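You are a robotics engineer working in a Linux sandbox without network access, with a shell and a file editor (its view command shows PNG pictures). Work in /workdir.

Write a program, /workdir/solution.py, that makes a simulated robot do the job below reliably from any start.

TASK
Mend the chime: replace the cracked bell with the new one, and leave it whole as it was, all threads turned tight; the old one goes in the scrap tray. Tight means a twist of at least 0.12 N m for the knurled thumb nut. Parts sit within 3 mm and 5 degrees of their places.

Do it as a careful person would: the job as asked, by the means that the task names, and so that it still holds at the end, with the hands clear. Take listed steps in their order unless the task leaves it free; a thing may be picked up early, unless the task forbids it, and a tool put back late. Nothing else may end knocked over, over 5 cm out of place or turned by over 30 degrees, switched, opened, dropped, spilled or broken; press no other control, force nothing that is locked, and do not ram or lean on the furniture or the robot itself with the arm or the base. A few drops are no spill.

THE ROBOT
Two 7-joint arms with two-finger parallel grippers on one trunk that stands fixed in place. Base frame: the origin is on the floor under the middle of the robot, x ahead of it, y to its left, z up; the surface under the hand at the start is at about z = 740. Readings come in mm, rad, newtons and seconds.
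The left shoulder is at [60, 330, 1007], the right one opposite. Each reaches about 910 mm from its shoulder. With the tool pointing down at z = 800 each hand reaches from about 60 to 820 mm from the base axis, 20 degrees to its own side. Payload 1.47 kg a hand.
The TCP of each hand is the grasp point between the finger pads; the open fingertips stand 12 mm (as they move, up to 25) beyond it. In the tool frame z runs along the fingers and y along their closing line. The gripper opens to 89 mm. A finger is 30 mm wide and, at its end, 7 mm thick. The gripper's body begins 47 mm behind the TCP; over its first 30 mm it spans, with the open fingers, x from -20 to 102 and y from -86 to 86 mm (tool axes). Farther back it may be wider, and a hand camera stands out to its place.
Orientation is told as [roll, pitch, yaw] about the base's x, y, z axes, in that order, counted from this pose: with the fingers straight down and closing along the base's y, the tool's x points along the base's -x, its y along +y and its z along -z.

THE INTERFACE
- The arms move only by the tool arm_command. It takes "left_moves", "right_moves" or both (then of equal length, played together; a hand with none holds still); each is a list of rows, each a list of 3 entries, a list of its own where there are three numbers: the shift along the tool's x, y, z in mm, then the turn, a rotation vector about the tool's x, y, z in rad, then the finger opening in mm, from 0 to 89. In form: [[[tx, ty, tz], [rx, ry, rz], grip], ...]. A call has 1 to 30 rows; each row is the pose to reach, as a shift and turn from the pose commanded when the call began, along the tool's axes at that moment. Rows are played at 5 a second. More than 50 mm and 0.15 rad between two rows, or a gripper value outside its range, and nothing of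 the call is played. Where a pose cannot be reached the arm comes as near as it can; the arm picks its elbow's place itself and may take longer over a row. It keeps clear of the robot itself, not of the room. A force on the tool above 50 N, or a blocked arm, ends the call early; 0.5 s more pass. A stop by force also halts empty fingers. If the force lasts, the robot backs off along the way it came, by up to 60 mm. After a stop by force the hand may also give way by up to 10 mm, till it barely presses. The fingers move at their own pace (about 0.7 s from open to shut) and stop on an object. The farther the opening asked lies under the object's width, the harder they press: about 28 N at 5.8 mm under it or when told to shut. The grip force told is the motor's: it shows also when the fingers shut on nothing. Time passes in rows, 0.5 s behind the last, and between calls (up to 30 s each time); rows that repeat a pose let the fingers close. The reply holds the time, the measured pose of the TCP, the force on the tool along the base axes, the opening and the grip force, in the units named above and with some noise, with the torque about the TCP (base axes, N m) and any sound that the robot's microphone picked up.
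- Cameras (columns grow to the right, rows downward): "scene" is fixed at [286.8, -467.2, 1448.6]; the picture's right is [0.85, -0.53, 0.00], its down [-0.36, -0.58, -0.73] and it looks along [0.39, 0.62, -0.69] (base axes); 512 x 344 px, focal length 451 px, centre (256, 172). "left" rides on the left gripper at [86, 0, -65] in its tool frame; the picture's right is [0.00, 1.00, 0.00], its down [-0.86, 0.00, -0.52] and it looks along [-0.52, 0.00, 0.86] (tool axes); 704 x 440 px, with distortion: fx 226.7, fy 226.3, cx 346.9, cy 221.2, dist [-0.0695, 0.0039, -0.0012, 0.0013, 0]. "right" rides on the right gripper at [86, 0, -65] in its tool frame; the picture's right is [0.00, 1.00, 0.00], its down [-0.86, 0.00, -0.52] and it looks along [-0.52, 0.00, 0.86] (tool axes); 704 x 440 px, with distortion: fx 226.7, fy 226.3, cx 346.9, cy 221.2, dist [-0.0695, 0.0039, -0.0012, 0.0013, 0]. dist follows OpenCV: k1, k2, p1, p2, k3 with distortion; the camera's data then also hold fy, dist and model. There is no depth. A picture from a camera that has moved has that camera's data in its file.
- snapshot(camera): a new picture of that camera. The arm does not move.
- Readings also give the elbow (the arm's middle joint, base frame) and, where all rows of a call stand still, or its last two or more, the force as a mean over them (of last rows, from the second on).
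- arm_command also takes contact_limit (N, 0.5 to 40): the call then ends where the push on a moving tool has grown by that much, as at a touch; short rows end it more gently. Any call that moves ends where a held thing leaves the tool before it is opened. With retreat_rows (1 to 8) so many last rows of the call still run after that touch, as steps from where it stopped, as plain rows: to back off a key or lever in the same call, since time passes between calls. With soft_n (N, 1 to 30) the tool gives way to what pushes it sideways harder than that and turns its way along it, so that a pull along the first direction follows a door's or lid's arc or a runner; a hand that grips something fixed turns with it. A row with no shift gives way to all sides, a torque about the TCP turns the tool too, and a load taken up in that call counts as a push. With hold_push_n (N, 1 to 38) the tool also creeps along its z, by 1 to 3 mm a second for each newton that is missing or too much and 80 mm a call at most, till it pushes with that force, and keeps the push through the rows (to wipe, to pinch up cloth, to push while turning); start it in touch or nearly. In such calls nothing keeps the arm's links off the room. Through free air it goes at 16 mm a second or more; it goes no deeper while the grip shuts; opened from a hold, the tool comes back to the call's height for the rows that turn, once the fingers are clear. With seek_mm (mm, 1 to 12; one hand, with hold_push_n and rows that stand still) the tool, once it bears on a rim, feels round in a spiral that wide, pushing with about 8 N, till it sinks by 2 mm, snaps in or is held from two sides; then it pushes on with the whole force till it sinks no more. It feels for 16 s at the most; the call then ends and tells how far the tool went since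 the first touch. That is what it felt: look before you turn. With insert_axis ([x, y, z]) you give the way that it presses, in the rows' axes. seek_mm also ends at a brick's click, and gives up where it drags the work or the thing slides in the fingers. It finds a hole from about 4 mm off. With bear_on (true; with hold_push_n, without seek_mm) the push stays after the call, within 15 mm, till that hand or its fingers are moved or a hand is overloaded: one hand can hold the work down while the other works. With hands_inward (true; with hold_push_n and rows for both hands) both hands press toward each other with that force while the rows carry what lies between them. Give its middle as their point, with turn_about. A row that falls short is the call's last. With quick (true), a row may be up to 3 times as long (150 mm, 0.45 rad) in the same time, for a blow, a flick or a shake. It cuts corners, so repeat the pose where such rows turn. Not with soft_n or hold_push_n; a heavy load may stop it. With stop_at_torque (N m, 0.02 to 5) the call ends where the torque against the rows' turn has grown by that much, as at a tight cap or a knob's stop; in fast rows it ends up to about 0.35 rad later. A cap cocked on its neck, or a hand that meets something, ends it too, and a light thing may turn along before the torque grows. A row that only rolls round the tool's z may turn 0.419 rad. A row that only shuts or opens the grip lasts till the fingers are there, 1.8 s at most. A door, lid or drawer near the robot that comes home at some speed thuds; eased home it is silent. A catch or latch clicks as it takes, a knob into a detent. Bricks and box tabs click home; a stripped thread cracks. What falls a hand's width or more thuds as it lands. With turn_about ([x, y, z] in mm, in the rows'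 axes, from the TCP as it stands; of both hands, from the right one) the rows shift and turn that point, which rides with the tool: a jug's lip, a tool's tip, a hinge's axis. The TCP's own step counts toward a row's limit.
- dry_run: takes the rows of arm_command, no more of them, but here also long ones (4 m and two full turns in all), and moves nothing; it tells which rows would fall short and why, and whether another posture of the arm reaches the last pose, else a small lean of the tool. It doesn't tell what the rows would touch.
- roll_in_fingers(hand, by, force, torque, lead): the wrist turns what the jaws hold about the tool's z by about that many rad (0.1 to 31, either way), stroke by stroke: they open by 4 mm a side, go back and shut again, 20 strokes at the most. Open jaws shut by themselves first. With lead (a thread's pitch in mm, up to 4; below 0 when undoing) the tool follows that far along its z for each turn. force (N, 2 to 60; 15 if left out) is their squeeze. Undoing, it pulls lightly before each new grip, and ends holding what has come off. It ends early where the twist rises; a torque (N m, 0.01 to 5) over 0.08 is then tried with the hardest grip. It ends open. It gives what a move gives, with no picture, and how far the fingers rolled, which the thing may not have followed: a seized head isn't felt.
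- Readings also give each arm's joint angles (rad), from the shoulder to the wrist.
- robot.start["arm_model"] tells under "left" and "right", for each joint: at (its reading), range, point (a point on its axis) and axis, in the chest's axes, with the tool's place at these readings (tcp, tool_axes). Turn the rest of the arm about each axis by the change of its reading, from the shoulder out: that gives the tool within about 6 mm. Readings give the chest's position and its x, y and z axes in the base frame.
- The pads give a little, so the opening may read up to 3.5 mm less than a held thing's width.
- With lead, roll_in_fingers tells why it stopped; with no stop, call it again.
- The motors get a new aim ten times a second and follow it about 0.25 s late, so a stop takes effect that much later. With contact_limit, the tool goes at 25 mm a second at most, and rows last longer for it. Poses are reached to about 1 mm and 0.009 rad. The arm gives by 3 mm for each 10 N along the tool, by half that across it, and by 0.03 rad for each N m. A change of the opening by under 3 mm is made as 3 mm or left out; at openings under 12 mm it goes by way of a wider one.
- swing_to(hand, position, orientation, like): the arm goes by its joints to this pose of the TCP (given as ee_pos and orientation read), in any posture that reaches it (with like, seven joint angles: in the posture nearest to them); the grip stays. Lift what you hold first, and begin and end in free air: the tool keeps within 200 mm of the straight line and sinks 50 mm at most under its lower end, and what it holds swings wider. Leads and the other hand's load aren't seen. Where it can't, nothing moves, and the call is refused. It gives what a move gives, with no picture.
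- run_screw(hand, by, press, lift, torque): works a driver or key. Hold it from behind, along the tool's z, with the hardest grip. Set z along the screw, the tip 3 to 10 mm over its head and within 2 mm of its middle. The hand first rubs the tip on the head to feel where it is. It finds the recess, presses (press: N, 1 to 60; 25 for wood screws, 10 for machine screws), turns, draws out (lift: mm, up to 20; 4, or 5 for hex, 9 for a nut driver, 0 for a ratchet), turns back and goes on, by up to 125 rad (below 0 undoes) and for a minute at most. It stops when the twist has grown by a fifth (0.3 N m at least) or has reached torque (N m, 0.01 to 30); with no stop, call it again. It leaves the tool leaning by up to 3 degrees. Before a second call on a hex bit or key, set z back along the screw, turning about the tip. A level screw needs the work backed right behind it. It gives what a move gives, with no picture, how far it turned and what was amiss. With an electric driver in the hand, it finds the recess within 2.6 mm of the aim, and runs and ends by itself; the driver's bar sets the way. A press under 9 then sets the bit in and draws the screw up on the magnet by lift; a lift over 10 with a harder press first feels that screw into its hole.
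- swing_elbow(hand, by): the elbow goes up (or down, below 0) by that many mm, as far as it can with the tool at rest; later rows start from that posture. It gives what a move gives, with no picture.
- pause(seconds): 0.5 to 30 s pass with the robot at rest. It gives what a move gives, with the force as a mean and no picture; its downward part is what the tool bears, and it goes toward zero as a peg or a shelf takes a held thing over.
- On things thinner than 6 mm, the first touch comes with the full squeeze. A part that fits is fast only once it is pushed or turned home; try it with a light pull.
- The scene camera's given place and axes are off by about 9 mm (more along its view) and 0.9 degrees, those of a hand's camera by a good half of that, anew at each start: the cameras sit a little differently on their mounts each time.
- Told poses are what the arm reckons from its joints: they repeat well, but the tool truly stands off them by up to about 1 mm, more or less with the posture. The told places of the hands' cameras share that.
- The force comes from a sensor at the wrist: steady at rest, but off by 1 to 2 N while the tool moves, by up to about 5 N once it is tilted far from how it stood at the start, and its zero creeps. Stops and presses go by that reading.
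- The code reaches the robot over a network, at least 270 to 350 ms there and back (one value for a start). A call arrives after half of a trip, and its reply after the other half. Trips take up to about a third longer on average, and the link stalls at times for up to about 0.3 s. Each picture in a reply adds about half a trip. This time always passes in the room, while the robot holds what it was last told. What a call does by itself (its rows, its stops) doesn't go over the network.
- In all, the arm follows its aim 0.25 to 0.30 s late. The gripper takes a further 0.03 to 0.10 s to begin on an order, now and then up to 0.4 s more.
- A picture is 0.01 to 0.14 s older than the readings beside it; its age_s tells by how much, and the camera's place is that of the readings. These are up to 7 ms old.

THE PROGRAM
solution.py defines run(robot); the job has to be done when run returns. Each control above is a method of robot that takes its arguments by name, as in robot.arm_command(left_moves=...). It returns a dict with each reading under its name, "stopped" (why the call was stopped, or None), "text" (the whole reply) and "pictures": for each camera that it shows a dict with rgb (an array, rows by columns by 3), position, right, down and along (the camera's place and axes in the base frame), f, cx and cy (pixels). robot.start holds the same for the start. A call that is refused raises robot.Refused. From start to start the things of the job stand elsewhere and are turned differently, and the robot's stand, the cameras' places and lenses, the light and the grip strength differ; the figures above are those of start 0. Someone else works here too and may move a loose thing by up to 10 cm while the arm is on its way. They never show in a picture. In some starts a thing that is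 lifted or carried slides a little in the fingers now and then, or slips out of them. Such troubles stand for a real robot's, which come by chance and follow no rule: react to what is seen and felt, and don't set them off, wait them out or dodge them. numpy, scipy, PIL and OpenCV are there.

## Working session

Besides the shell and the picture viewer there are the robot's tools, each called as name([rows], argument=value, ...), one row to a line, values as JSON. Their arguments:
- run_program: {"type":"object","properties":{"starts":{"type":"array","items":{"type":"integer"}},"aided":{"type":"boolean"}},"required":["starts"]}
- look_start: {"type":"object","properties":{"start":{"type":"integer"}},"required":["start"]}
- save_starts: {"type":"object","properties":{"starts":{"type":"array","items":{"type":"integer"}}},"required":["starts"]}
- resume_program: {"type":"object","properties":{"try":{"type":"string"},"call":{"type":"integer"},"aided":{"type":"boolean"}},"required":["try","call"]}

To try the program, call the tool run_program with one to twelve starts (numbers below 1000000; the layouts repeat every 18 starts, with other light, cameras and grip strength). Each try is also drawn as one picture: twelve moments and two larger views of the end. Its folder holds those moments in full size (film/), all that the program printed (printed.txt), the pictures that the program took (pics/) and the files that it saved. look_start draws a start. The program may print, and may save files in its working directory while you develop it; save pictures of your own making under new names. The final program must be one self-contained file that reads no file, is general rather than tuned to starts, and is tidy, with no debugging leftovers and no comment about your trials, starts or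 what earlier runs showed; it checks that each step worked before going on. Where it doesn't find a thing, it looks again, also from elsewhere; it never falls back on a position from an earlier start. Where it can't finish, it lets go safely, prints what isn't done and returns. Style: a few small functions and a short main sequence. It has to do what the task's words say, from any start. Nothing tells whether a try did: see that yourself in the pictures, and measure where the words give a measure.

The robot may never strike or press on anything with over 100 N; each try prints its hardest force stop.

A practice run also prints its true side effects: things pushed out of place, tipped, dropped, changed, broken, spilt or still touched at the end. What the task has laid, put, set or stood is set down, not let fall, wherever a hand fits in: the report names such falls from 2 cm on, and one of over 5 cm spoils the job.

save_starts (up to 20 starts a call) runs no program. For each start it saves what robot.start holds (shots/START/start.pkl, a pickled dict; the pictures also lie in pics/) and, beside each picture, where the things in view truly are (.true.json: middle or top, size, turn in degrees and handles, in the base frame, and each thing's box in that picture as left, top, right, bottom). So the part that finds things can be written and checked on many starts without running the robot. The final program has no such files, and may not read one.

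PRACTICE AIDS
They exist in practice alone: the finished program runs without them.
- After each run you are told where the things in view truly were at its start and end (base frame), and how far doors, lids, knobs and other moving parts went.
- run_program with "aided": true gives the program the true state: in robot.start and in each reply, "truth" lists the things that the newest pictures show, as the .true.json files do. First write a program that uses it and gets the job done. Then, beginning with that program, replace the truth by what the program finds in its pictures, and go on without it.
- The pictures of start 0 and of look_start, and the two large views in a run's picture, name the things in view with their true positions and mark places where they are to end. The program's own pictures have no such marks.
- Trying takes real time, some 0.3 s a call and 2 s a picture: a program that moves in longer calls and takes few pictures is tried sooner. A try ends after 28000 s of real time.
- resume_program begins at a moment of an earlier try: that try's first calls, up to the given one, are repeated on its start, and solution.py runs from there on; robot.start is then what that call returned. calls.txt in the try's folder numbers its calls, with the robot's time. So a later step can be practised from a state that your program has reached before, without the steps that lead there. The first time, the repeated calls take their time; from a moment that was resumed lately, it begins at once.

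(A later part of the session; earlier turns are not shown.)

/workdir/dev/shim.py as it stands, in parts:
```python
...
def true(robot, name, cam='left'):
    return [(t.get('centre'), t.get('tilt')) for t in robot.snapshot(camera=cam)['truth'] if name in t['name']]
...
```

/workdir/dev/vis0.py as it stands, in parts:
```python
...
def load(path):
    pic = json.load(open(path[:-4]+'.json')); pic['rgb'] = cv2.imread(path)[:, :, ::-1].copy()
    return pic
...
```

resume_program(try="016_start52", call=232, aided=true)

```text
start 52: the program ran to its end; ended at 663 s after 31 calls; force stops 0; side effects: none; picture: runs/021_start52/film.png
truly, at the start (base frame, mm): largest bell middle [720.0, 90.0, 773.0], turned -90.0 degrees; second largest bell middle [720.0, 90.0, 797.0], turned -90.0 degrees; middle bell middle [720.0, 90.0, 821.0], turned -90.0 degrees; new bell middle [621.0, -126.0, 751.0], turned 3.0 degrees; smallest bell middle [720.0, 90.0, 869.0], turned -90.0 degrees; red fibre collet middle [720.0, 90.0, 883.0], turned -90.0 degrees; knurled thumb nut middle [720.0, 90.0, 893.0], turned -90.0 degrees; cracked bell middle [720.0, 90.0, 845.0], turned -90.0 degrees; scrap top [780.0, 310.0, 744.0], turned -90.0 degrees
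truly, at the end (base frame, mm): largest bell middle [720.0, 90.0, 773.0], turned -90.0 degrees; second largest bell middle [720.0, 90.0, 797.0], turned -90.0 degrees; middle bell middle [720.0, 90.0, 821.0], turned -90.0 degrees; boxwood spacer middle [720.0, 90.0, 843.0], turned -90.0 degrees; new bell middle [600.0, 30.0, 751.0], turned -43.0 degrees; boxwood spacer middle [602.0, 257.0, 750.0], turned -78.0 degrees; smallest bell middle [607.0, 164.0, 749.0], turned -89.0 degrees; red fibre collet middle [649.0, 281.0, 744.0], turned -85.0 degrees; knurled thumb nut middle [651.0, 220.0, 746.0], turned -44.0 degrees; cracked bell middle [783.0, 312.0, 755.0], turned -71.0 degrees; scrap top [780.0, 310.0, 744.0], turned -90.0 degrees; warning wheel middle [593.0, -368.0, 777.0], turned -90.0 degrees; great wheel middle [655.0, -403.0, 777.0], turned -90.0 degrees; front plate with pillars middle [720.0, -560.0, 782.0], turned -90.0 degrees; scrap tray middle [780.0, 310.0, 752.0], turned -90.0 degrees; pin wheel middle [655.0, -333.0, 777.0], turned -90.0 degrees
bell [566.0, -20.0, 751.0] 180
L meet [([620.0, -70.0, 969.0], 90, 0.0, [930.0, 1007.0])] [ 2.57  1.56 -2.14] at [620.  -60.  969.5] F [-0.1 -0.2 -0.8] w 54.0 J [-0.46  0.97  1.01  1.69  1.18  0.85 -2.3 ] el [ 310.  403. 1150.] 
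R pre [ 1.57 -0.    0.  ] at [ 620.  -120.   969.5] F [-0.7 -1.4 -0.6] w 70.9 J [-1.08  1.9   1.67  1.82 -0.44  0.89 -2.92] el [ 237. -552.  917.] 
True
R shut [0.0, -0.2, -0.5] at [620.  -60.  969.5] F [ 0.2 -1.2 -0.9] w 54.3 J [-0.97  1.89  1.66  1.84 -0.47  0.76 -2.91] el [ 261. -531.  919.] 
L back [([620.0, -70.0, 969.0], 90, 0.0, [930.0, 1007.0])] at [620.    0.  969.5] F [ 0.1 -0.1 -0.1] w 65.5 J [-0.57  0.91  0.97  1.74  1.15  0.96 -2.29] el [ 294.  428. 1163.] 
L home at [ 620.09  309.82 1034.1 ] F [ 0.  -0.2  0. ] w 65.5 J [ 0.02  0.29  0.02  1.45 -0.01  1.4  -2.69] el [ 194.  326. 1273.] 
R over [([600.0, 29.0, 921.0], 0)] at [600.   30.  912.5] F [-0.1  0.4 -0.2] w 54.3 J [-0.01  0.96  1.13  1.15 -0.84  1.49 -2.31] el [ 313. -284. 1158.] 
R down at [600.45  30.31 741.5 ] F [0.  0.3 0.4] w 54.3 J [-0.03  1.15  1.    1.32 -0.98  1.18 -2.23] el [ 340. -293. 1100.] stopped in row 6 (right hand): the force on the tool changed by as much as was asked; the 
[([600.0, 30.0, 751.0], 0)]
```

```bash
cd /workdir && ls && cat mk.sh exp.sh && cat src/a_vision.py
```

```text
dev
exp.sh
mk.sh
pics
runs
shots
solution.py
src
src_v1
start0
v
#!/bin/bash
# usage: mk.sh [dev]
cd /workdir; cat src/a_vision.py src/b_hand.py src/c_job.py > solution.py
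[ "$1" = dev ] && cat src/z_dev.py >> solution.py
python -m py_compile solution.py && wc -l solution.py; rm -rf __pycache__
#!/bin/bash
cd /workdir; cat src/a_vision.py src/b_hand.py src/c_job.py dev/shim.py - > solution.py; python -m py_compile solution.py; rm -rf __pycache__
"""Mend the chime: swap the cracked bell for the new one, rebuild the stack and tighten the thumb nut.

Lengths are in mm, in the base frame. A part's place is the middle of its underside.
"""
from collections import namedtuple

import cv2
import numpy as np
from scipy.ndimage import distance_transform_edt, label, maximum_filter, minimum_filter
from scipy.spatial.transform import Rotation

UP = np.array([0.0, 0.0, 1.0])
CELL = 1.5


class Mishap(Exception):
    """A step did not work out."""


# ---------------------------------------------------------------- shapes

def turn(vector):
    return Rotation.from_rotvec(vector).as_matrix()


def level(angle):
    return np.array([np.cos(angle), np.sin(angle), 0.0])


def bearing(vector):
    return np.arctan2(vector[1], vector[0])


def span(vector):
    return np.hypot(vector[..., 0], vector[..., 1])


def lathe(profile, z):
    """Points on a solid of revolution, from (radius, height) pairs."""
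    return np.array([r * level(a) + (z + h) * UP for r, h in profile for a in np.arange(48) * np.pi / 24])


def dome(width, height, z=0.0):
    angles = np.radians([0, 8, 18, 30, 42, 54, 64, 73, 81, 89])
    return lathe(zip(width / 2 * np.cos(angles) ** 0.87, height * np.sin(angles) ** 0.475), z)


def drum(width, height, z=0.0, bevel=0.0):
    r = width / 2
    return lathe([(r - bevel, 0), (r, bevel), (r, height - bevel), (r - bevel, height)], z)


# seat: height of the underside on the stand; hollow: how far the hole lies above the underside.
Part = namedtuple("Part", "name cue width height seat hollow hole body")
NUT = Part("thumb nut", "grey", 26, 13, 146.5, 0, drum(5.3, 0, 13), drum(26, 9.2, 3.8, 0.9))
COLLET = Part("collet", "red", 18, 7.4, 139, 0, drum(6.1, 0, 7.4), drum(18, 7.4, 0, 0.4))
SMALL_BELL = Part("smallest bell", "yellow", 48, 19, 120, 16, drum(6.1, 0, 18.7), dome(48, 19))
SPACER = Part("spacer", "yellow", 16, 20, 116, 0, drum(6.1, 0, 20), drum(16, 20, 0, 0.8))
NEW_BELL = Part("new bell", "yellow", 55, 21, 95, 18, drum(6.1, 0, 20.7), dome(55, 21))
OLD_BELL = NEW_BELL._replace(name="cracked bell")
STAND = [drum(16, 20, 93, 0.8), dome(62, 23, 70), dome(69, 25.5, 44.5), dome(76, 28, 19), drum(110, 8)]
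ROD_TOP = 160


# ---------------------------------------------------------------- seeing

class View:
    """A hand camera's picture; mount is the correction of the camera's place and axes."""

    def __init__(self, picture, place, mount):
        self.rgb = cv2.GaussianBlur(np.float32(picture["rgb"]), (0, 0), 0.6)
        self.focus, self.centre = [picture["f"], picture["fy"]], [picture["cx"], picture["cy"]]
        self.dist, self.told, self.mount = picture["dist"], (place, camera_axes(picture)), mount

    def pixels(self, points):
        place, axes = self.told
        c = (points - place - axes @ self.mount[:3]) @ (axes @ turn(self.mount[3:]))
        x, y = (np.clip(c[..., k] / np.maximum(c[..., 2], 1), -2.5, 2.5) for k in (0, 1))
        k1, k2, p1, p2, k3 = self.dist
        rr = x * x + y * y
        gain = 1 + rr * (k1 + rr * (k2 + rr * k3))
        u = x * gain + 2 * p1 * x * y + p2 * (rr + 2 * x * x)
        v = y * gain + 2 * p2 * x * y + p1 * (rr + 2 * y * y)
        return np.stack([u, v], -1) * self.focus + self.centre

    def colours(self, pixels):
        return cv2.remap(self.rgb, np.float32(pixels), None, cv2.INTER_LINEAR, borderValue=0)

    def outline(self, solids):
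        """Points, pixels, normals and solid numbers along what shows of the solids' outlines (nearest first)."""
        found, nearer = [], []
        for number, points in enumerate(solids):
            uv = self.pixels(points)
            hull = cv2.convexHull(np.float32(uv), returnPoints=False)[:, 0]
            hull = np.r_[hull, hull[0]]
            way = np.r_[0, np.cumsum(span(np.diff(uv[hull], axis=0)))]
            at = np.linspace(0, way[-1], max(20, int(way[-1] / 2.5)), endpoint=False)
            rim = np.stack([np.interp(at, way, points[hull, k]) for k in range(3)], -1)
            uv = self.pixels(rim)
            normals = (np.roll(uv, -1, 0) - np.roll(uv, 1, 0))[:, ::-1] * [1, -1]
            normals /= span(normals)[:, None] + 1e-9
            shows = np.array([all(cv2.pointPolygonTest(n, tuple(p), True) < -2 for n in nearer) for p in uv])
            nearer.append(np.float32(uv))
            found.append((rim[shows], uv[shows], normals[shows], np.full(shows.sum(), number)))
        return [np.concatenate(column) for column in zip(*found)]

    def edges(self, uv, normals, reach):
        """The best edge within reach along each normal, and its strength."""
        steps = np.arange(-reach - 1, reach + 1.01, 0.25)
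        line = self.colours(uv[:, None] + normals[:, None] * steps[:, None])
        slope = np.linalg.norm(line[:, 4:] - line[:, :-4], axis=-1)
        steps = steps[2:-2]
        peaks = slope * np.pad((slope[:, 1:-1] >= slope[:, :-2]) & (slope[:, 1:-1] > slope[:, 2:]), [(0, 0), (1, 1)])
        best = np.argmax(np.sqrt(peaks) * np.exp(-(steps / reach) ** 2), axis=1)
        weight = np.exp(-((steps - steps[best, None]) / 0.85) ** 2) * slope ** 2 + 1e-9
        return uv + normals * (weight @ steps / weight.sum(1))[:, None], peaks[np.arange(len(uv)), best]

    def chart(self, middle, z):
        """The level z seen from straight above: its cells' places, and how yellow, red, grey or bare each looks."""
        steps = np.arange(-360, 361, CELL)
        cells = np.stack(np.broadcast_arrays(middle[0] + steps[:, None], middle[1] + steps, z), -1)
        rgb = self.colours(self.pixels(cells))
        seen, light = rgb.any(-1), np.log(rgb + 12)
        tint = light[..., :2] - light[..., 1:]
        red, yellow = np.moveaxis((tint - np.median(tint[seen], axis=0)) * seen[..., None], -1, 0)
        sharp = np.hypot(*np.gradient(cv2.GaussianBlur(light, (0, 0), 0.7), axis=(0, 1))).max(-1)
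        patches, _ = label(minimum_filter(seen & (sharp < 0.04) & (np.hypot(red, yellow) < 0.2), 3))
        cues = dict(yellow=np.clip(yellow / 0.35, 0, 1), red=np.clip((red - yellow) / 0.4, 0, 1),
                    bare=(patches > 0) & (np.bincount(patches.ravel())[patches] * CELL ** 2 > 10000))
        cues["grey"] = ~cues["bare"] * (1 - np.maximum(cues["yellow"], cues["red"]))
        return cells, cues


def camera_axes(picture):
    return np.array([picture[k] for k in ("right", "down", "along")], float).T


Fit = namedtuple("Fit", "place tilt mount match matches")


def fit(views, solids, place, spread, tilt=0.0, mount=0.0, reaches=(6, 4, 3, 2, 2), keep=None):
    """Shift and tilt the solids, and correct the camera's mount, each within its spread, to lay outlines on edges.

    match is the share of all outline points that then lie on an edge; matches gives it solid by solid.
    """
    guess, x = np.r_[place, np.zeros(9)], np.r_[place, 0, 0, 0, views[0].mount]
    spread = np.r_[spread, tilt, tilt, 0, [mount] * 3, [mount / 400] * 3]
    free = np.flatnonzero(spread)

    def misses(x):
        for view in views:
            view.mount = x[6:]
        return np.concatenate([np.sum((view.pixels(rim @ turn(x[3:6]).T + x[:3]) - edge) * normals, axis=1)
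                               for view, (rim, edge, normals, _, _) in zip(views, pairs)])

    for reach in reaches:
        axes, pairs = turn(x[3:6]), []
        for view in views:
            view.mount = x[6:]
            rim, uv, normals, numbers = view.outline([solid @ axes.T + x[:3] for solid in solids])
            edge, strength = view.edges(uv, normals, reach)
            use = slice(None) if keep is None else keep(rim)
            pairs.append([column[use] for column in ((rim - x[:3]) @ axes, edge, normals, strength, numbers)])
        strength, numbers = (np.concatenate([pair[k] for pair in pairs]) for k in (3, 4))
        miss, step = misses(x), np.zeros(len(free))
        slopes = np.array([misses(x + np.eye(12)[k] * spread / 1000) - miss for k in free]).T * 1000
        for _ in range(8):
            weight = np.minimum(strength / 12, 1) / (1 + ((miss + slopes @ step) * 4 / reach) ** 2)
            step = -np.linalg.solve(slopes.T * weight @ slopes + np.eye(len(free)),
                                    slopes.T * weight @ miss + (x - guess)[free] / spread[free])
        x[free] += step * spread[free]
    good = (np.abs(misses(x)) < 0.8) & (strength > 3)
    matches = np.bincount(numbers, good, len(solids)) / np.maximum(np.bincount(numbers, None, len(solids)), 1)
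    return Fit(x[:3], np.degrees(span(x[3:5])), x[6:], good.sum() / max(len(good), 1), matches)


def blobs(view, middle, levels, cue, width):
    """Places, best first, where a round patch of that cue and width stands out from the bare table."""
    steps = np.arange(-int(width / CELL) - 12, int(width / CELL) + 13) * CELL
    radius = np.hypot(steps[:, None], steps)
    disc, ring = radius < width / 2 + 1, np.abs(radius - width * 0.6 - 13) < 4
    score = np.inf
    for z in levels:
        cells, cues = view.chart(middle, z)
        inside = cv2.filter2D(cues[cue], -1, disc / disc.sum())
        around = cv2.filter2D(cues["bare"] - cues[cue], -1, ring / ring.sum())
        score = np.minimum(score, np.where(inside > 0.45, inside + around, 0))
    score = cv2.GaussianBlur(score, (0, 0), 1.5)
    peaks = (score == maximum_filter(score, int(width / CELL))) & (score > 0.7)
    return cells[peaks][np.argsort(-score[peaks])][:5]


def scan(view, solids, place, radius):
    """The place within radius, on the same level, where the solids' outlines cross the most edges."""
    rim, _, normals, _ = view.outline([solid + place for solid in solids])
    steps = np.linspace(-radius, radius, 41)
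    shifts = np.array([[x, y, 0] for x in steps for y in steps])
    uv = view.pixels(rim + shifts[:, None])
    contrast = np.linalg.norm(view.colours(uv + normals) - view.colours(uv - normals), axis=-1)
    return place + shifts[np.argmax(np.minimum(contrast, 30).mean(1))]


def sight(view, part, place, radius):
    """The place of the part if it stands upright within radius of place, or None."""
    solids = [part.hole, part.body]
    found = fit([view], solids, scan(view, solids, place, radius), [3, 3, 0], reaches=(3, 2, 2))
    points = found.place + part.height * UP + np.r_[[np.zeros(3)], lathe([(6, 0)], 0)]
    light = view.colours(view.pixels(points[None]))[0].max(-1)
    return found.place if found.matches[1] > 0.52 and light[0] < 0.65 * np.median(light[1:]) else None


def tray_in(view, middle):
    """The middle of the red tray's floor, if the view shows most of the tray."""
    cells, cues = view.chart(middle, middle[2] + 14)
    patches, _ = cv2.findContours(np.uint8(cues["red"] > 0.7), cv2.RETR_EXTERNAL, cv2.CHAIN_APPROX_SIMPLE)
    if not patches:
        return None
    (column, row), sides, _ = cv2.minAreaRect(max(patches, key=cv2.contourArea))
    whole = 100 < min(sides) * CELL and 120 < max(sides) * CELL < 170
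    return cells[round(row), round(column)] - 10 * UP if whole else None
```

```bash
cd /workdir && cat src/b_hand.py
```

```text
# ---------------------------------------------------------------- moving

def fingertips(opening):
    """The point between the fingertips at that opening, from the TCP in the hand's axes."""
    return -np.interp(opening, [0, 12, 26, 48, 55, 70, 89], [24.5, 25.2, 25.1, 23.2, 22.1, 18.6, 12.3]) * UP


class Hand:
    """One arm. Its axes are the base's when it points down at yaw 0; moves lead its working point."""

    def __init__(self, robot, side):
        self.robot, self.side, self.sign = robot, side, 1 if side == "left" else -1
        self.shoulder = np.add(robot.start["arm_model"][side]["point"][1], robot.start["chest position"])
        self.point, self.opening, self.lean, self.load = fingertips(20), 89, 0 * UP, None
        self.follow(robot.start)
        picture = robot.start["pictures"][side]
        self.camera, self.mount = (picture["position"] - self.tcp) @ camera_axes(picture), np.zeros(6)

    def read(self, name):
        return np.array(self.reply[f"{self.side}_{name}"], float)

    def measured(self):
        return self.read("ee_pos"), Rotation.from_euler("xyz", self.read("orientation")).as_matrix()

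    @property
    def place(self):
        return self.tcp + self.axes @ self.point

    def follow(self, reply):
        """Go on from where the reply says the hand is; the last joint tells the yaw's whole turns."""
        self.reply = reply
        self.tcp, self.axes = self.measured()
        about = bearing(self.tcp - self.shoulder) + self.sign * (self.read("joint angles")[6] + np.pi)
        unstretched = self.stretch(self.place, self.lean, about).T @ self.axes
        _, _, z, w = Rotation.from_matrix(unstretched).as_quat()
        self.yaw = about + (2 * np.arctan2(z, w) - about + np.pi) % (2 * np.pi) - np.pi
        self.leaning = Rotation.from_matrix(turn(-self.yaw * UP) @ unstretched).as_rotvec()

    def easy_yaw(self, place, extra=0.0):
        """The yaw over place that is extra rad from the near end of the wrist's range."""
        return bearing(place - self.shoulder) + self.sign * (0.45 + extra)

    def slack(self, place, back=UP):
        """How much farther than place the arm could reach with its wrist in the direction back from there."""
        wrist = place + 272 * back - self.shoulder
        return 648.8 - np.hypot(span(wrist) - 75.9, wrist[..., 2])

    def stretch(self, place, lean, yaw):
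        """The outward tilt of the fingers that the reach demands."""
        angle = np.clip((5 - self.slack(place, turn(yaw * UP) @ turn(lean) @ UP)) / 255, 0, 0.45)
        return turn(angle * level(bearing(place - self.shoulder) - np.pi / 2))

    def move(self, place=None, yaw=None, opening=None, lean=None, step=40, **limits):
        """Go in a straight line; lean is a rotation vector on top of the yaw. False if the contact limit ended it."""
        self.opening = self.opening if opening is None else opening
        self.lean = self.lean if lean is None else lean
        first = np.r_[self.place, self.leaning, self.yaw]
        last = np.r_[self.place if place is None else place, self.lean, self.yaw if yaw is None else yaw]
        way, twist = np.linalg.norm(last[:3] - first[:3]), np.linalg.norm(last[3:] - first[3:])
        path = np.linspace(first, last, int(max(way / step, twist / 0.13)) + 2)
        path, size, to_tool = np.r_[path[1:], [last]], 20 if twist > 2.8 else 30, [-1, 1, -1]
        for k in range(0, len(path), size):
            rows = []
            for pose in path[k:k + size]:
                place, lean, yaw = pose[:3], pose[3:6], pose[6]
                axes = self.stretch(place, lean, yaw) @ turn(yaw * UP) @ turn(lean)
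                tcp = place - axes @ self.point
                rows.append([((tcp - self.tcp) @ self.axes * to_tool).tolist(),
                             (Rotation.from_matrix(self.axes.T @ axes).as_rotvec() * to_tool).tolist(), self.opening])
            self.reply = self.robot.arm_command(**{f"{self.side}_moves": rows}, **limits)
            stopped = self.reply["stopped"]
            if stopped or np.linalg.norm(self.read("ee_pos") - tcp) > 8:
                self.follow(self.reply)
                if stopped and "as much as was asked" in stopped:
                    return False
                raise Mishap(stopped or f"the {self.side} hand did not get to its place")
            self.tcp, self.axes, self.leaning, self.yaw = tcp, axes, lean, yaw
        return True

    def to_height(self, z, **how):
        return self.move(np.r_[self.place[:2], z], **how)

    def settle(self, place, tries=5):
        """Go to place and take out what the readings show to be left of the sideways error."""
        self.move(place)
        for _ in range(tries):
            tcp, axes = self.measured()
            error = place - tcp - axes @ self.point
            if span(error) < 0.3:
                break
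            self.move(self.place + 0.8 * error)

    def swing(self, place):
        """Rise, then go to place by the joints, ending with the elbow straight up."""
        if self.place[2] < 980:
            self.to_height(990)
        yaw = self.easy_yaw(place)
        joints = [-self.sign * bearing(place - self.shoulder), 0.3, 0, 1.4, 0, 1.45, -2.7]
        self.follow(self.robot.swing_to(hand=self.side, position=(place - turn(yaw * UP) @ self.point).tolist(),
                                        orientation=[0, 0, yaw], like=joints))

    def feel_for_hole(self):
        rows = [[[0, 0, 0], [0, 0, 0], self.opening]] * 2
        self.follow(self.robot.arm_command(**{f"{self.side}_moves": rows}, hold_push_n=4, seek_mm=2))

    def look(self):
        self.reply = self.robot.pause(seconds=0.5)
        picture = self.robot.snapshot(camera=self.side)["pictures"][self.side]
        return View(picture, self.read("ee_pos") + camera_axes(picture) @ self.camera, self.mount)

    def holds(self, part):
        return -4 < self.read("width") - part.width < 2.5 and self.read("gripper_force") > 5

    def shut_on(self, part):
        self.move(opening=0)
        if not self.holds(part):
            self.move(opening=part.width + 16)
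            raise Mishap(f"the fingers missed the {part.name}")
        self.load = part

    def release(self):
        self.move(opening=float(min(self.read("width") + 12, 89)))
        self.load, self.point = None, self.point * UP

    def roll(self, **how):
        self.follow(self.robot.roll_in_fingers(hand=self.side, force=15, **how))
        return self.reply["text"]

    def load_pose(self, view):
        """Where the held part lies in the hand's axes, by a free fit and by one at its known height in the hand."""
        part, (tcp, axes) = self.load, self.measured()
        solids, place = [part.hole, part.body], tcp + axes @ self.point

        def between_fingers(rim):
            return np.abs((rim - tcp) @ axes[:, 1]) < 0.4 * part.width

        return [found._replace(place=(found.place - tcp) @ axes) for found in (
            fit([view], solids, place, [3, 3, 3], tilt=0.1, keep=between_fingers),
            fit([view], solids, place, [3, 3, 0], keep=between_fingers))]
```

```bash
cd /workdir && cat src/c_job.py; cat src/z_dev.py; cat dev/shim.py
```

```text
# ---------------------------------------------------------------- the job

LOOKOUTS = np.array([[600, 120, 1025], [520, -80, 1025], [500, 220, 1025]])
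RIGHT_HOME = np.array([560, -520, 1035])
# Shifts from the stand.
LEFT_HOME = [-100, 220, 295]
ROUNDS = [([-60, 60, 0], 0), ([-80, -110, 0], 0), ([0, 0, 0], 1.6), ([0, 0, 0], 3.2), ([0, 0, 0], 4.8)]
PARKING = {"left": [-70, 130, 0], "right": [-120, -60, 0]}
CLEAR = ROD_TOP + 13


class Job:
    def __init__(self, robot):
        self.left, self.right = Hand(robot, "left"), Hand(robot, "right")
        self.stand = self.tray = None
        self.stand_lost = True
        self.stacked = [OLD_BELL, SPACER, SMALL_BELL, COLLET, NUT]
        self.places = {}

    def solids(self):
        return [part.body + part.seat * UP for part in self.stacked[::-1]] + STAND

    def hover(self, hand, place, height=CLEAR, extra=0.0, opening=None):
        """Rise above the rod's top, cross over to place, and take that height above the table."""
        if hand.place[2] < self.stand[2] + CLEAR - 3:
            hand.to_height(self.stand[2] + CLEAR, step=25)
        hand.move(np.r_[place[:2], self.stand[2] + height], hand.easy_yaw(place, extra), opening,
                  step=30 if hand.load else 40)

    def withdraw(self, hand):
        hand.swing(RIGHT_HOME if hand is self.right else self.stand + LEFT_HOME)

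    # Finding things

    def calibrate(self, hand, views, shift, stations, spread):
        """Look at the stand from several (height, turn) stations; fit its place and the camera's mount."""
        place = self.stand
        for height, extra in stations:
            self.hover(hand, place + shift, height, extra, opening=89)
            views.append(hand.look())
            found = fit(views, self.solids(), place, spread, mount=4, reaches=(12, 9, 6, 4, 3, 2))
            place = found.place
        if found.match < 0.65:
            raise Mishap("the views of the stand do not agree")
        self.stand, hand.mount = found.place, found.mount

    def find_stand(self):
        hand, solids = self.left, self.solids()
        table = 740 if self.stand is None else self.stand[2]
        for lookout in LOOKOUTS:
            hand.swing(lookout)
            view = hand.look()
            fits = [fit([view], solids, scan(view, solids, np.r_[blob[:2], table], 40), [10, 10, 0])
                    for blob in blobs(view, lookout, table + np.array([30, 55, 80]), "yellow", 66)]
            if fits and (best := max(fits, key=lambda found: found.match)).match > 0.5:
                self.stand = best.place
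                return view
        raise Mishap("the stand is not to be seen")

    def survey(self):
        """Find the stand and its height, calibrate the left camera on it, and note the tray and the new bell."""
        hand = self.left
        views = [self.find_stand()]
        self.calibrate(hand, views, 0, [(230, 0), (190, 4.7), (180, 3.1), (180, 1.6), (ROD_TOP, 0)], [10, 10, 5])
        hand.move(self.stand + (ROD_TOP + 20) * UP)
        hand.move(opening=15)
        if hand.to_height(self.stand[2] + ROD_TOP - 15, step=0.7, contact_limit=2):
            raise Mishap("the nut is not where it was seen")
        found = fit(views, self.solids(), np.r_[self.stand[:2], hand.place[2] - ROD_TOP], [3, 3, 0], mount=4)
        self.stand, hand.mount = found.place, found.mount
        self.tray = tray_in(views[0], self.stand)
        self.places[NEW_BELL.name] = self.pick_out(views[0], NEW_BELL)

    def over_stand(self, opening=None):
        """The view from above the rod, after following the stand if it has been moved."""
        for _ in range(4):
            self.hover(self.left, self.stand, opening=opening)
            view = self.left.look()
            found = fit([view], self.solids(), self.stand, [3, 3, 0])
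            if found.match < 0.6:
                self.find_stand()
            elif span(found.place - self.stand) > 1:
                self.stand = found.place
            else:
                return view
        raise Mishap("the stand does not keep its place")

    def pick_out(self, view, part):
        """The place of the part on the table, if the view shows it standing there."""
        others = [place for name, place in self.places.items() if name != part.name and place is not None]
        for blob in blobs(view, self.stand, [self.stand[2] + 0.6 * part.height], part.cue, part.width):
            place = sight(view, part, np.r_[blob[:2], self.stand[2]], 10)
            if place is not None and all(span(place - other) > 15 for other in others):
                return place
        return None

    def search(self, hand, last, seen_in):
        """Look from above the last known place, then from all round the stand, until seen_in finds its thing."""
        stations = [(self.stand + shift, 260, extra) for shift, extra in ROUNDS]
        if last is not None and hand.slack(last + CLEAR * UP) > -60:
            stations.insert(0, (last, CLEAR, 0))
        for place, height, extra in stations:
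            self.hover(hand, place, height, extra)
            if (found := seen_in(hand.look())) is not None:
                return found
        return None

    # Taking

    def grasp_yaw(self, hand, part, place):
        """The turn of the wrist that keeps the gripper off the stack and the fingers over bare table."""
        cells, cues = hand.look().chart(place, place[2])

        def cost(extra):
            axes = turn(hand.easy_yaw(place, extra) * UP)
            ahead, aside, _ = (self.stand - place) @ axes
            gap = np.hypot(max(ahead - 35, -115 - ahead, 0), max(abs(aside) - 86, 0))
            pads = [axes @ [x, y * (part.width / 2 + 17), 0] for x in (-14, 0, 14) for y in (-1, 1)]
            blocked = sum(not cues["bare"][tuple(np.int32(pad[:2] / CELL + len(cells) / 2))] for pad in pads)
            return max(45 - gap, 0) + 2 * blocked + abs(extra)

        return min(np.arange(-0.2, 5.5, 0.2), key=cost)

    def pick_up(self, hand, part, place):
        """Take a part from the table, seeing on the way down that it is still there."""
        hand.point = fingertips(part.width)
        self.hover(hand, place, opening=part.width + 16)
        self.hover(hand, place, extra=self.grasp_yaw(hand, part, place))
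        for height, how in [(90, {}), (35, {}), (1, dict(step=5, contact_limit=6))]:
            if not hand.move(place + height * UP, **how):
                raise Mishap(f"the fingers met something at the {part.name}")
            if (place := sight(hand.look(), part, place, 8)) is None:
                raise Mishap(f"the {part.name} is no longer there")
        hand.settle(place + UP, tries=2)
        hand.shut_on(part)
        self.note_hold(hand, place)

    def note_hold(self, hand, place):
        view = hand.look()
        tcp, axes = hand.measured()
        hand.point = (place - tcp) @ axes * [1, 0, 1]
        self.held_at = hand.load_pose(view)[1].place
        hand.point[0] = (hand.point[0] + self.held_at[0]) / 2

    def relay(self, part, place):
        """Let the right hand stand a part where the left one reaches it."""
        right = self.right
        self.withdraw(self.left)
        if not right.mount.any():
            self.calibrate(right, [], [-90, -40, 0], [(260, 0), (180, 0), (180, 1)], [0, 0, 0])
        self.pick_up(right, part, place)
        self.park(right)
        self.withdraw(right)

    def fetch(self, part):
        """Take a part from the table; if it is nowhere to be seen, the next try feels for it on the rod."""
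        place = self.search(self.left, self.places.get(part.name), lambda view: self.pick_out(view, part))
        if place is None:
            self.stacked.append(part)
            raise Mishap(f"the {part.name} is not to be seen")
        self.places[part.name] = place
        if self.left.slack(place + 40 * UP) < 10:
            self.relay(part, place)
        self.pick_up(self.left, part, self.places[part.name])
        del self.places[part.name]

    def lift_off(self, part):
        """Take the top part off the rod; if it is not there, the next try looks for it on the table."""
        hand = self.left
        hand.point = fingertips(part.width)
        self.over_stand(opening=part.width + 16)
        seat = self.stand + part.seat * UP
        self.stacked.pop()
        if not hand.move(seat + UP, step=5, contact_limit=6):
            raise Mishap(f"the fingers met something at the {part.name}")
        hand.settle(seat + UP, tries=2)
        hand.shut_on(part)
        if part is NUT:
            self.unscrew()
            seat = hand.place
        self.note_hold(hand, seat)
        hand.to_height(self.stand[2] + CLEAR, step=8)

    def unscrew(self):
        hand = self.left
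        hand.release()
        if not any("come off" in hand.roll(by=-31, lead=-1) for _ in range(6)):
            raise Mishap("the nut does not come off")
        hand.shut_on(NUT)

    def take(self, part):
        self.lift_off(part) if self.stacked[-1:] == [part] else self.fetch(part)

    # Putting

    def set_down(self, hand, place):
        part = hand.load
        hand.move(place + 20 * UP, step=30)
        if hand.to_height(place[2] - 8, step=1.2, contact_limit=3):
            raise Mishap(f"the {part.name} found nothing to stand on")
        hand.release()
        hand.to_height(place[2] + 45)
        self.places[part.name] = place
        if sight(hand.look(), part, place, 15) is None:
            raise Mishap(f"the {part.name} does not stand where it was put")

    def park(self, hand):
        """Stand the held part on bare table beside the stand, well back from the table's edge."""
        wish = self.stand + PARKING[hand.side]
        self.hover(hand, wish)
        cells, cues = hand.look().chart(wish, wish[2])
        room = distance_transform_edt(cues["bare"]) * CELL - hand.load.width / 2
        cramped = np.maximum(30 - room, 0) + np.maximum(135 - span(cells - self.stand), 0)
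        cost = span((cells - wish) * [1.5, 1, 0]) + 10 * cramped + 1000 * (self.left.slack(cells + 40 * UP) < 20)
        spot = cells.reshape(-1, 3)[np.argmin(cost)]
        self.hover(hand, spot)
        self.set_down(hand, spot)

    def scrap(self, hand):
        for _ in range(4):
            self.tray = self.search(hand, self.tray, lambda view: tray_in(view, self.stand))
            if self.tray is not None and span(self.tray - hand.place) < 10:
                return self.set_down(hand, self.tray)
        raise Mishap("the scrap tray is not to be seen")

    def check_hold(self, hand, view):
        free, known = hand.load_pose(view)
        if not hand.holds(hand.load) or known.match < 0.5 or span(known.place - self.held_at) > 0.7 or free.tilt > 12:
            raise Mishap(f"the {hand.load.name} has slid in the fingers")

    def thread_on(self, part):
        """Feel the held part onto the rod and lower it until it bears."""
        hand = self.left
        self.check_hold(hand, self.over_stand())
        entry = self.stand + (ROD_TOP - part.hollow) * UP
        hand.settle(entry + 3 * UP, tries=3)
        self.check_hold(hand, hand.look())
        if not hand.to_height(entry[2] - 4.5, step=0.6, contact_limit=2.5):
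            hand.feel_for_hole()
        if hand.place[2] > entry[2] - 3.5:
            raise Mishap(f"the {part.name} does not go over the rod")
        seat = self.stand[2] + part.seat + (6.5 if part is NUT else 0)
        for _ in range(4):
            if hand.place[2] < seat + 1.5:
                self.stacked.append(part)
                return hand.release()
            hand.to_height(seat - 5, step=2, contact_limit=3, soft_n=1.5)
            hand.follow(hand.reply)
        raise Mishap(f"the {part.name} does not come down to its seat")

    def tighten(self):
        hand = self.left
        for _ in range(6):
            hand.settle(np.r_[self.stand[:2], max(hand.place[2] - 1, self.stand[2] + NUT.seat + 1)], tries=2)
            if "rose to the torque" in hand.roll(by=31, lead=1, torque=0.2):
                return
        raise Mishap("the nut does not get tight")

    def check_seated(self, part):
        view, seat = self.over_stand(opening=part.width + 16), self.stand + part.seat * UP
        found = fit([view], [part.body], seat, [0.3, 0.3, 3], tilt=0.05, reaches=(4, 3, 2, 2))
        if found.match < 0.5 or abs(found.place[2] - seat[2]) > 2:
            raise Mishap(f"the {part.name} does not sit in its place")

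    # Steps

    def take_off(self, part):
        self.take(part)
        self.scrap(self.left) if part is OLD_BELL else self.park(self.left)

    def put_on(self, part):
        self.take(part)
        self.thread_on(part)
        if part is NUT:
            self.tighten()
        self.check_seated(part)

    def let_go(self):
        """Stand whatever is still held on the table, and note where a lost part was last felt."""
        for hand in (self.right, self.left):
            if hand.load and hand.holds(hand.load):
                self.park(hand)
            elif hand.load:
                self.places[hand.load.name], hand.load = np.r_[hand.place[:2], self.stand[2]], None
            if hand is self.right and span(hand.place - RIGHT_HOME) > 20:
                self.withdraw(hand)

    def insist(self, step, *arguments):
        for tries_left in range(7, -1, -1):
            try:
                self.let_go()
                return step(*arguments)
            except Mishap:
                if not tries_left:
                    raise


def run(robot):
    job = Job(robot)
    try:
        job.insist(job.survey)
        for part in (NUT, COLLET, SMALL_BELL, SPACER, OLD_BELL):
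            job.insist(job.take_off, part)
        for part in (NEW_BELL, SPACER, SMALL_BELL, COLLET, NUT):
            job.insist(job.put_on, part)
    except (Mishap, robot.Refused) as reason:
        print(f"The chime is not mended: {reason}.")
    job.withdraw(job.left)


# ---- development wrapper (not part of the final program)
import pickle as _pk, traceback as _tb, sys as _sys
_log = open('log.txt', 'w', buffering=1); _S = dict(t=0, n=0, call=0, last=None)
np.set_printoptions(precision=2, suppress=True, linewidth=200)
def _say(*a): print(f"[{_S['call']}|{_S['t']:.0f}]", *a, file=_log)
def _where(): return '>'.join(f.name for f in _tb.extract_stack() if f.name not in ('run', 'call', 'wrap', '_where', 'insist', '<module>', '<lambda>', '<genexpr>', '__init__') and 'solution' in f.filename)
class _Proxy:
    def __init__(s, r): s.r, s.start, s.Refused = r, r.start, r.Refused
    def __getattr__(s, name):
        def call(**kw):
            r = getattr(s.r, name)(**kw); _S['call'] += 1
            if name == 'snapshot':
                _S['n'] += 1; _pk.dump(dict(r, reading=_S['last'], mount=[h.mount for h in _S['hands']], point=[h.point for h in _S['hands']]), open(f"s{_S['n']:03d}_{_where().split('>')[-2]}.pkl", 'wb')); _say('pic', _S['n'], _where())
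                return r
            _S['t'], _S['last'] = r['time'], {k: v for k, v in r.items() if k != 'pictures'}
            side = 'right' if 'right_moves' in kw or kw.get('hand') == 'right' else 'left'
            extra = [l.replace("; the commanded pose now lies on the row's line, as far along as the tool got", '').replace('the force on the tool changed by as much as was asked', 'touch') for l in r['text'].split('\n') if not l.startswith(('left_', 'right_', 'chest', 'time', 'left joints', 'right joints'))]
            F = np.array(r[side+'_wrist_force'])
            if name != 'pause' or extra: _say('mv', side[0], _where(), np.array(r[side+'_ee_pos']), np.array(r[side+'_orientation']), 'F', F, 'w', r[side+'_width'], 'gf', r[side+'_gripper_force'], 'el', round(r[side+'_elbow'][1]), *extra)
            return r
        return call
_mi = Mishap.__init__
def _minit(s, *a): _mi(s, *a); _say('MISHAP', _where(), *a); print(f"[{_S['call']}|{_S['t']:.0f}] mishap:", *a)
Mishap.__init__ = _minit
_fit = fit
def fit(views, solids, place, spread, *a, **k):
    o = _fit(views, solids, place, spread, *a, **k)
    _say('fit', _where().rsplit('>', 1)[0], o.place, 'd', o.place-place, f'tilt {o.tilt:.1f} m {o.match:.2f}', o.matches, *([o.mount*[1,1,1,57,57,57]] if k.get('mount') else []))
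    return o
_lp = Hand.load_pose
def _load_pose(s, view):
    o = _lp(s, view); _say('HOLD', s.load.name, 'point', s.point, *[f'{f.place} t{f.tilt:.1f} m{f.match:.2f}' for f in o]); return o
Hand.load_pose = _load_pose
_ji = Job.__init__
def _jinit(s, r): _ji(s, r); _S['hands'] = s.left, s.right
Job.__init__ = _jinit
_run = run
def run(robot):
    _run(_Proxy(robot))

# ---- experiment shim
import pickle
np.set_printoptions(precision=2, suppress=True, linewidth=200)
class Shim:
    def __init__(s, r):
        s.r, s.Refused = r, r.Refused
        base = pickle.load(open('/workdir/shots/0/start.pkl', 'rb'))
        s.start = dict(r.pause(seconds=0.5)); s.start['arm_model'] = base['arm_model']
        s.start['pictures'] = {k: r.snapshot(camera=k)['pictures'][k] for k in ('left', 'right')}
    def __getattr__(s, n): return getattr(s.r, n)
def true(robot, name, cam='left'):
    return [(t.get('centre'), t.get('tilt')) for t in robot.snapshot(camera=cam)['truth'] if name in t['name']]
def extra(r): return ' '.join(l for l in r['text'].split('\n') if not l.startswith(('left_', 'right_', 'chest', 'time', 'left joints', 'right joints')))[:170]
def tr(robot, name, tag=None, h=None):
    r = robot.snapshot(camera='left')
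    if tag: pickle.dump(dict(r, reading=h.reply, mount=[h.mount], point=[h.point]), open(f'x_{tag}.pkl', 'wb'))
    return [(t['centre'], t['tilt'], t['yaw'], t['foot_top_z']) for t in r['truth'] if name in t['name']]
def st(h, *a): print(*a, 'at', h.place, 'F', h.read('wrist_force'), 'w', h.read('width'), 'J', h.read('joint angles'), 'el', h.read('elbow').round(), extra(h.reply)[:90])
```

```bash
cd /workdir && ls shots | head -50 && ls runs && cat dev/show.py dev/util.py && python - <<'E'
import json,glob
for s in range(18):
    t=json.load(open(glob.glob(f'shots/{s}/pics/*scene.true.json')[0]))
    t=t if isinstance(t,list) else t.get('things',t)
    print(s,[(x['name'][:12],x.get('centre') or x.get('top')) for x in t if any(k in x['name'] for k in('new','stand','chime'))])
print([x['name'] for x in t])
E
```

```text
0
1
10
11
12
13
14
15
16
17
2
3
4
5
6
7
8
9
002_start0
003_start0
004_start0
005_start0
006_start0
007_start0
008_start0
009_start0
010_start0
011_start1
011_start11
011_start2
011_start9
012_start21
013_start19
013_start22
013_start27
013_start29
014_start19
014_start39
014_start44
014_start46
015_start46
016_start44
016_start48
016_start49
016_start50
016_start51
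016_start52
016_start53
016_start54
017_start52
018_start52
019_start52
020_start52
021_start52
import sys, glob, pickle, cv2, numpy as np
# usage: show.py cols scale x0,y0,x1,y1 globs...
cols=int(sys.argv[1]); sc=float(sys.argv[2]); box=[int(v) for v in sys.argv[3].split(',')]
fs=[]
for n in sys.argv[4:]: fs+=sorted(glob.glob(n))
ims=[]
for f in fs:
    if f.endswith('pkl'):
        i=list(pickle.load(open(f,'rb'))['pictures'].values())[0]['rgb'][:,:,::-1].copy()
    else: i=cv2.imread(f)
    if i.shape[1]==704: i=cv2.rotate(i,cv2.ROTATE_180)
    else: i=cv2.resize(i,(704,473))[:440]
    i=cv2.resize(i[box[1]:box[3],box[0]:box[2]],None,fx=sc,fy=sc,interpolation=cv2.INTER_CUBIC)
    cv2.putText(i,'/'.join(f.split('/')[-2:])[:-4][-26:],(3,14),0,0.45,(0,255,255),1); ims.append(i)
while len(ims)%cols: ims.append(ims[0]*0)
cv2.imwrite('/workdir/v/a.png',np.vstack([np.hstack(ims[k:k+cols]) for k in range(0,len(ims),cols)]))
import pickle, glob, cv2, numpy as np, json
def pk(path): return pickle.load(open(path,'rb'))
def pic(path): return list(pk(path)['pictures'].values())[0]
def one(run,name): return sorted(glob.glob(f'/workdir/runs/{run}/s*_{name}.pkl'))
def draw(view, items, box=None, sc=4, text=''):
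    if box is None:
        a = np.vstack([i[0] for i in items]); box = np.r_[a.min(0)-12, a.max(0)+12].astype(int).clip(0, None)
    box=np.array(box)
    im = cv2.resize(np.ascontiguousarray(view.picture['rgb'][box[1]:box[3], box[0]:box[2], ::-1]), None, fx=sc, fy=sc, interpolation=cv2.INTER_CUBIC)
    for q, col in items:
        for u in q: cv2.circle(im, tuple(int(v) for v in np.round(((u-box[:2]+0.5)*sc-0.5)*16)), 16, col, -1, cv2.LINE_AA, 4)
    im=cv2.rotate(im, cv2.ROTATE_180); cv2.putText(im,text,(2,12),0,0.42,(0,255,255),1)
    return im
def sheet(ims, cols=4, path='/workdir/v/a.png'):
    H = max(i.shape[0] for i in ims); W = max(i.shape[1] for i in ims)
    ims = [cv2.copyMakeBorder(i, 0, H-i.shape[0], 0, W-i.shape[1], 0) for i in ims]
    while len(ims) % cols: ims.append(ims[0]*0)
    cv2.imwrite(path, np.vstack([np.hstack(ims[k:k+cols]) for k in range(0, len(ims), cols)]))
def truth(path,name):
    c=[t for t in pk(path)['truth'] if name in t['name']]
    p=np.array(pk(path)['reading'].get('left_ee_pos'))
    c.sort(key=lambda t: np.linalg.norm(np.array(t.get('centre',t.get('top')))-p))
    return c[0] if c else None
np.set_printoptions(precision=2,suppress=True,linewidth=170)
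0 [('new bell', [571.0, -157.0, 751.0]), ('bell stand', [620.0, 40.0, 820.0])]
1 [('new bell', [637.0, -152.0, 751.0])]
2 [('new bell', [494.0, 21.0, 751.0]), ('bell stand', [620.0, 40.0, 820.0])]
3 [('new bell', [584.0, -142.0, 751.0]), ('bell stand', [670.0, -10.0, 820.0])]
4 [('new bell', [466.0, -32.0, 751.0])]
5 [('new bell', [594.0, -195.0, 751.0]), ('bell stand', [620.0, 40.0, 820.0])]
6 [('new bell', [656.0, -148.0, 751.0]), ('bell stand', [620.0, 40.0, 820.0])]
7 [('new bell', [664.0, -154.0, 751.0]), ('bell stand', [620.0, 40.0, 820.0])]
8 [('new bell', [638.0, -199.0, 751.0])]
9 [('new bell', [571.0, -147.0, 751.0])]
10 [('new bell', [606.0, -181.0, 751.0])]
11 [('new bell', [657.0, -20.0, 751.0]), ('bell stand', [670.0, 90.0, 820.0])]
12 [('new bell', [497.0, -48.0, 751.0]), ('bell stand', [620.0, 40.0, 820.0])]
13 [('new bell', [650.0, -83.0, 751.0])]
14 [('new bell', [553.0, -87.0, 751.0]), ('bell stand', [620.0, 40.0, 820.0])]
15 [('new bell', [462.0, -96.0, 751.0])]
16 [('new bell', [621.0, -126.0, 751.0])]
17 [('new bell', [589.0, -210.0, 751.0]), ('bell stand', [620.0, 40.0, 820.0])]
['largest bell', 'second largest bell', 'middle bell', 'new bell', 'smallest bell', 'red fibre collet', 'knurled thumb nut', 'cracked bell', 'scrap', 'fly arbor', 'bell stand', 'pin wheel', 'warning wheel']
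```

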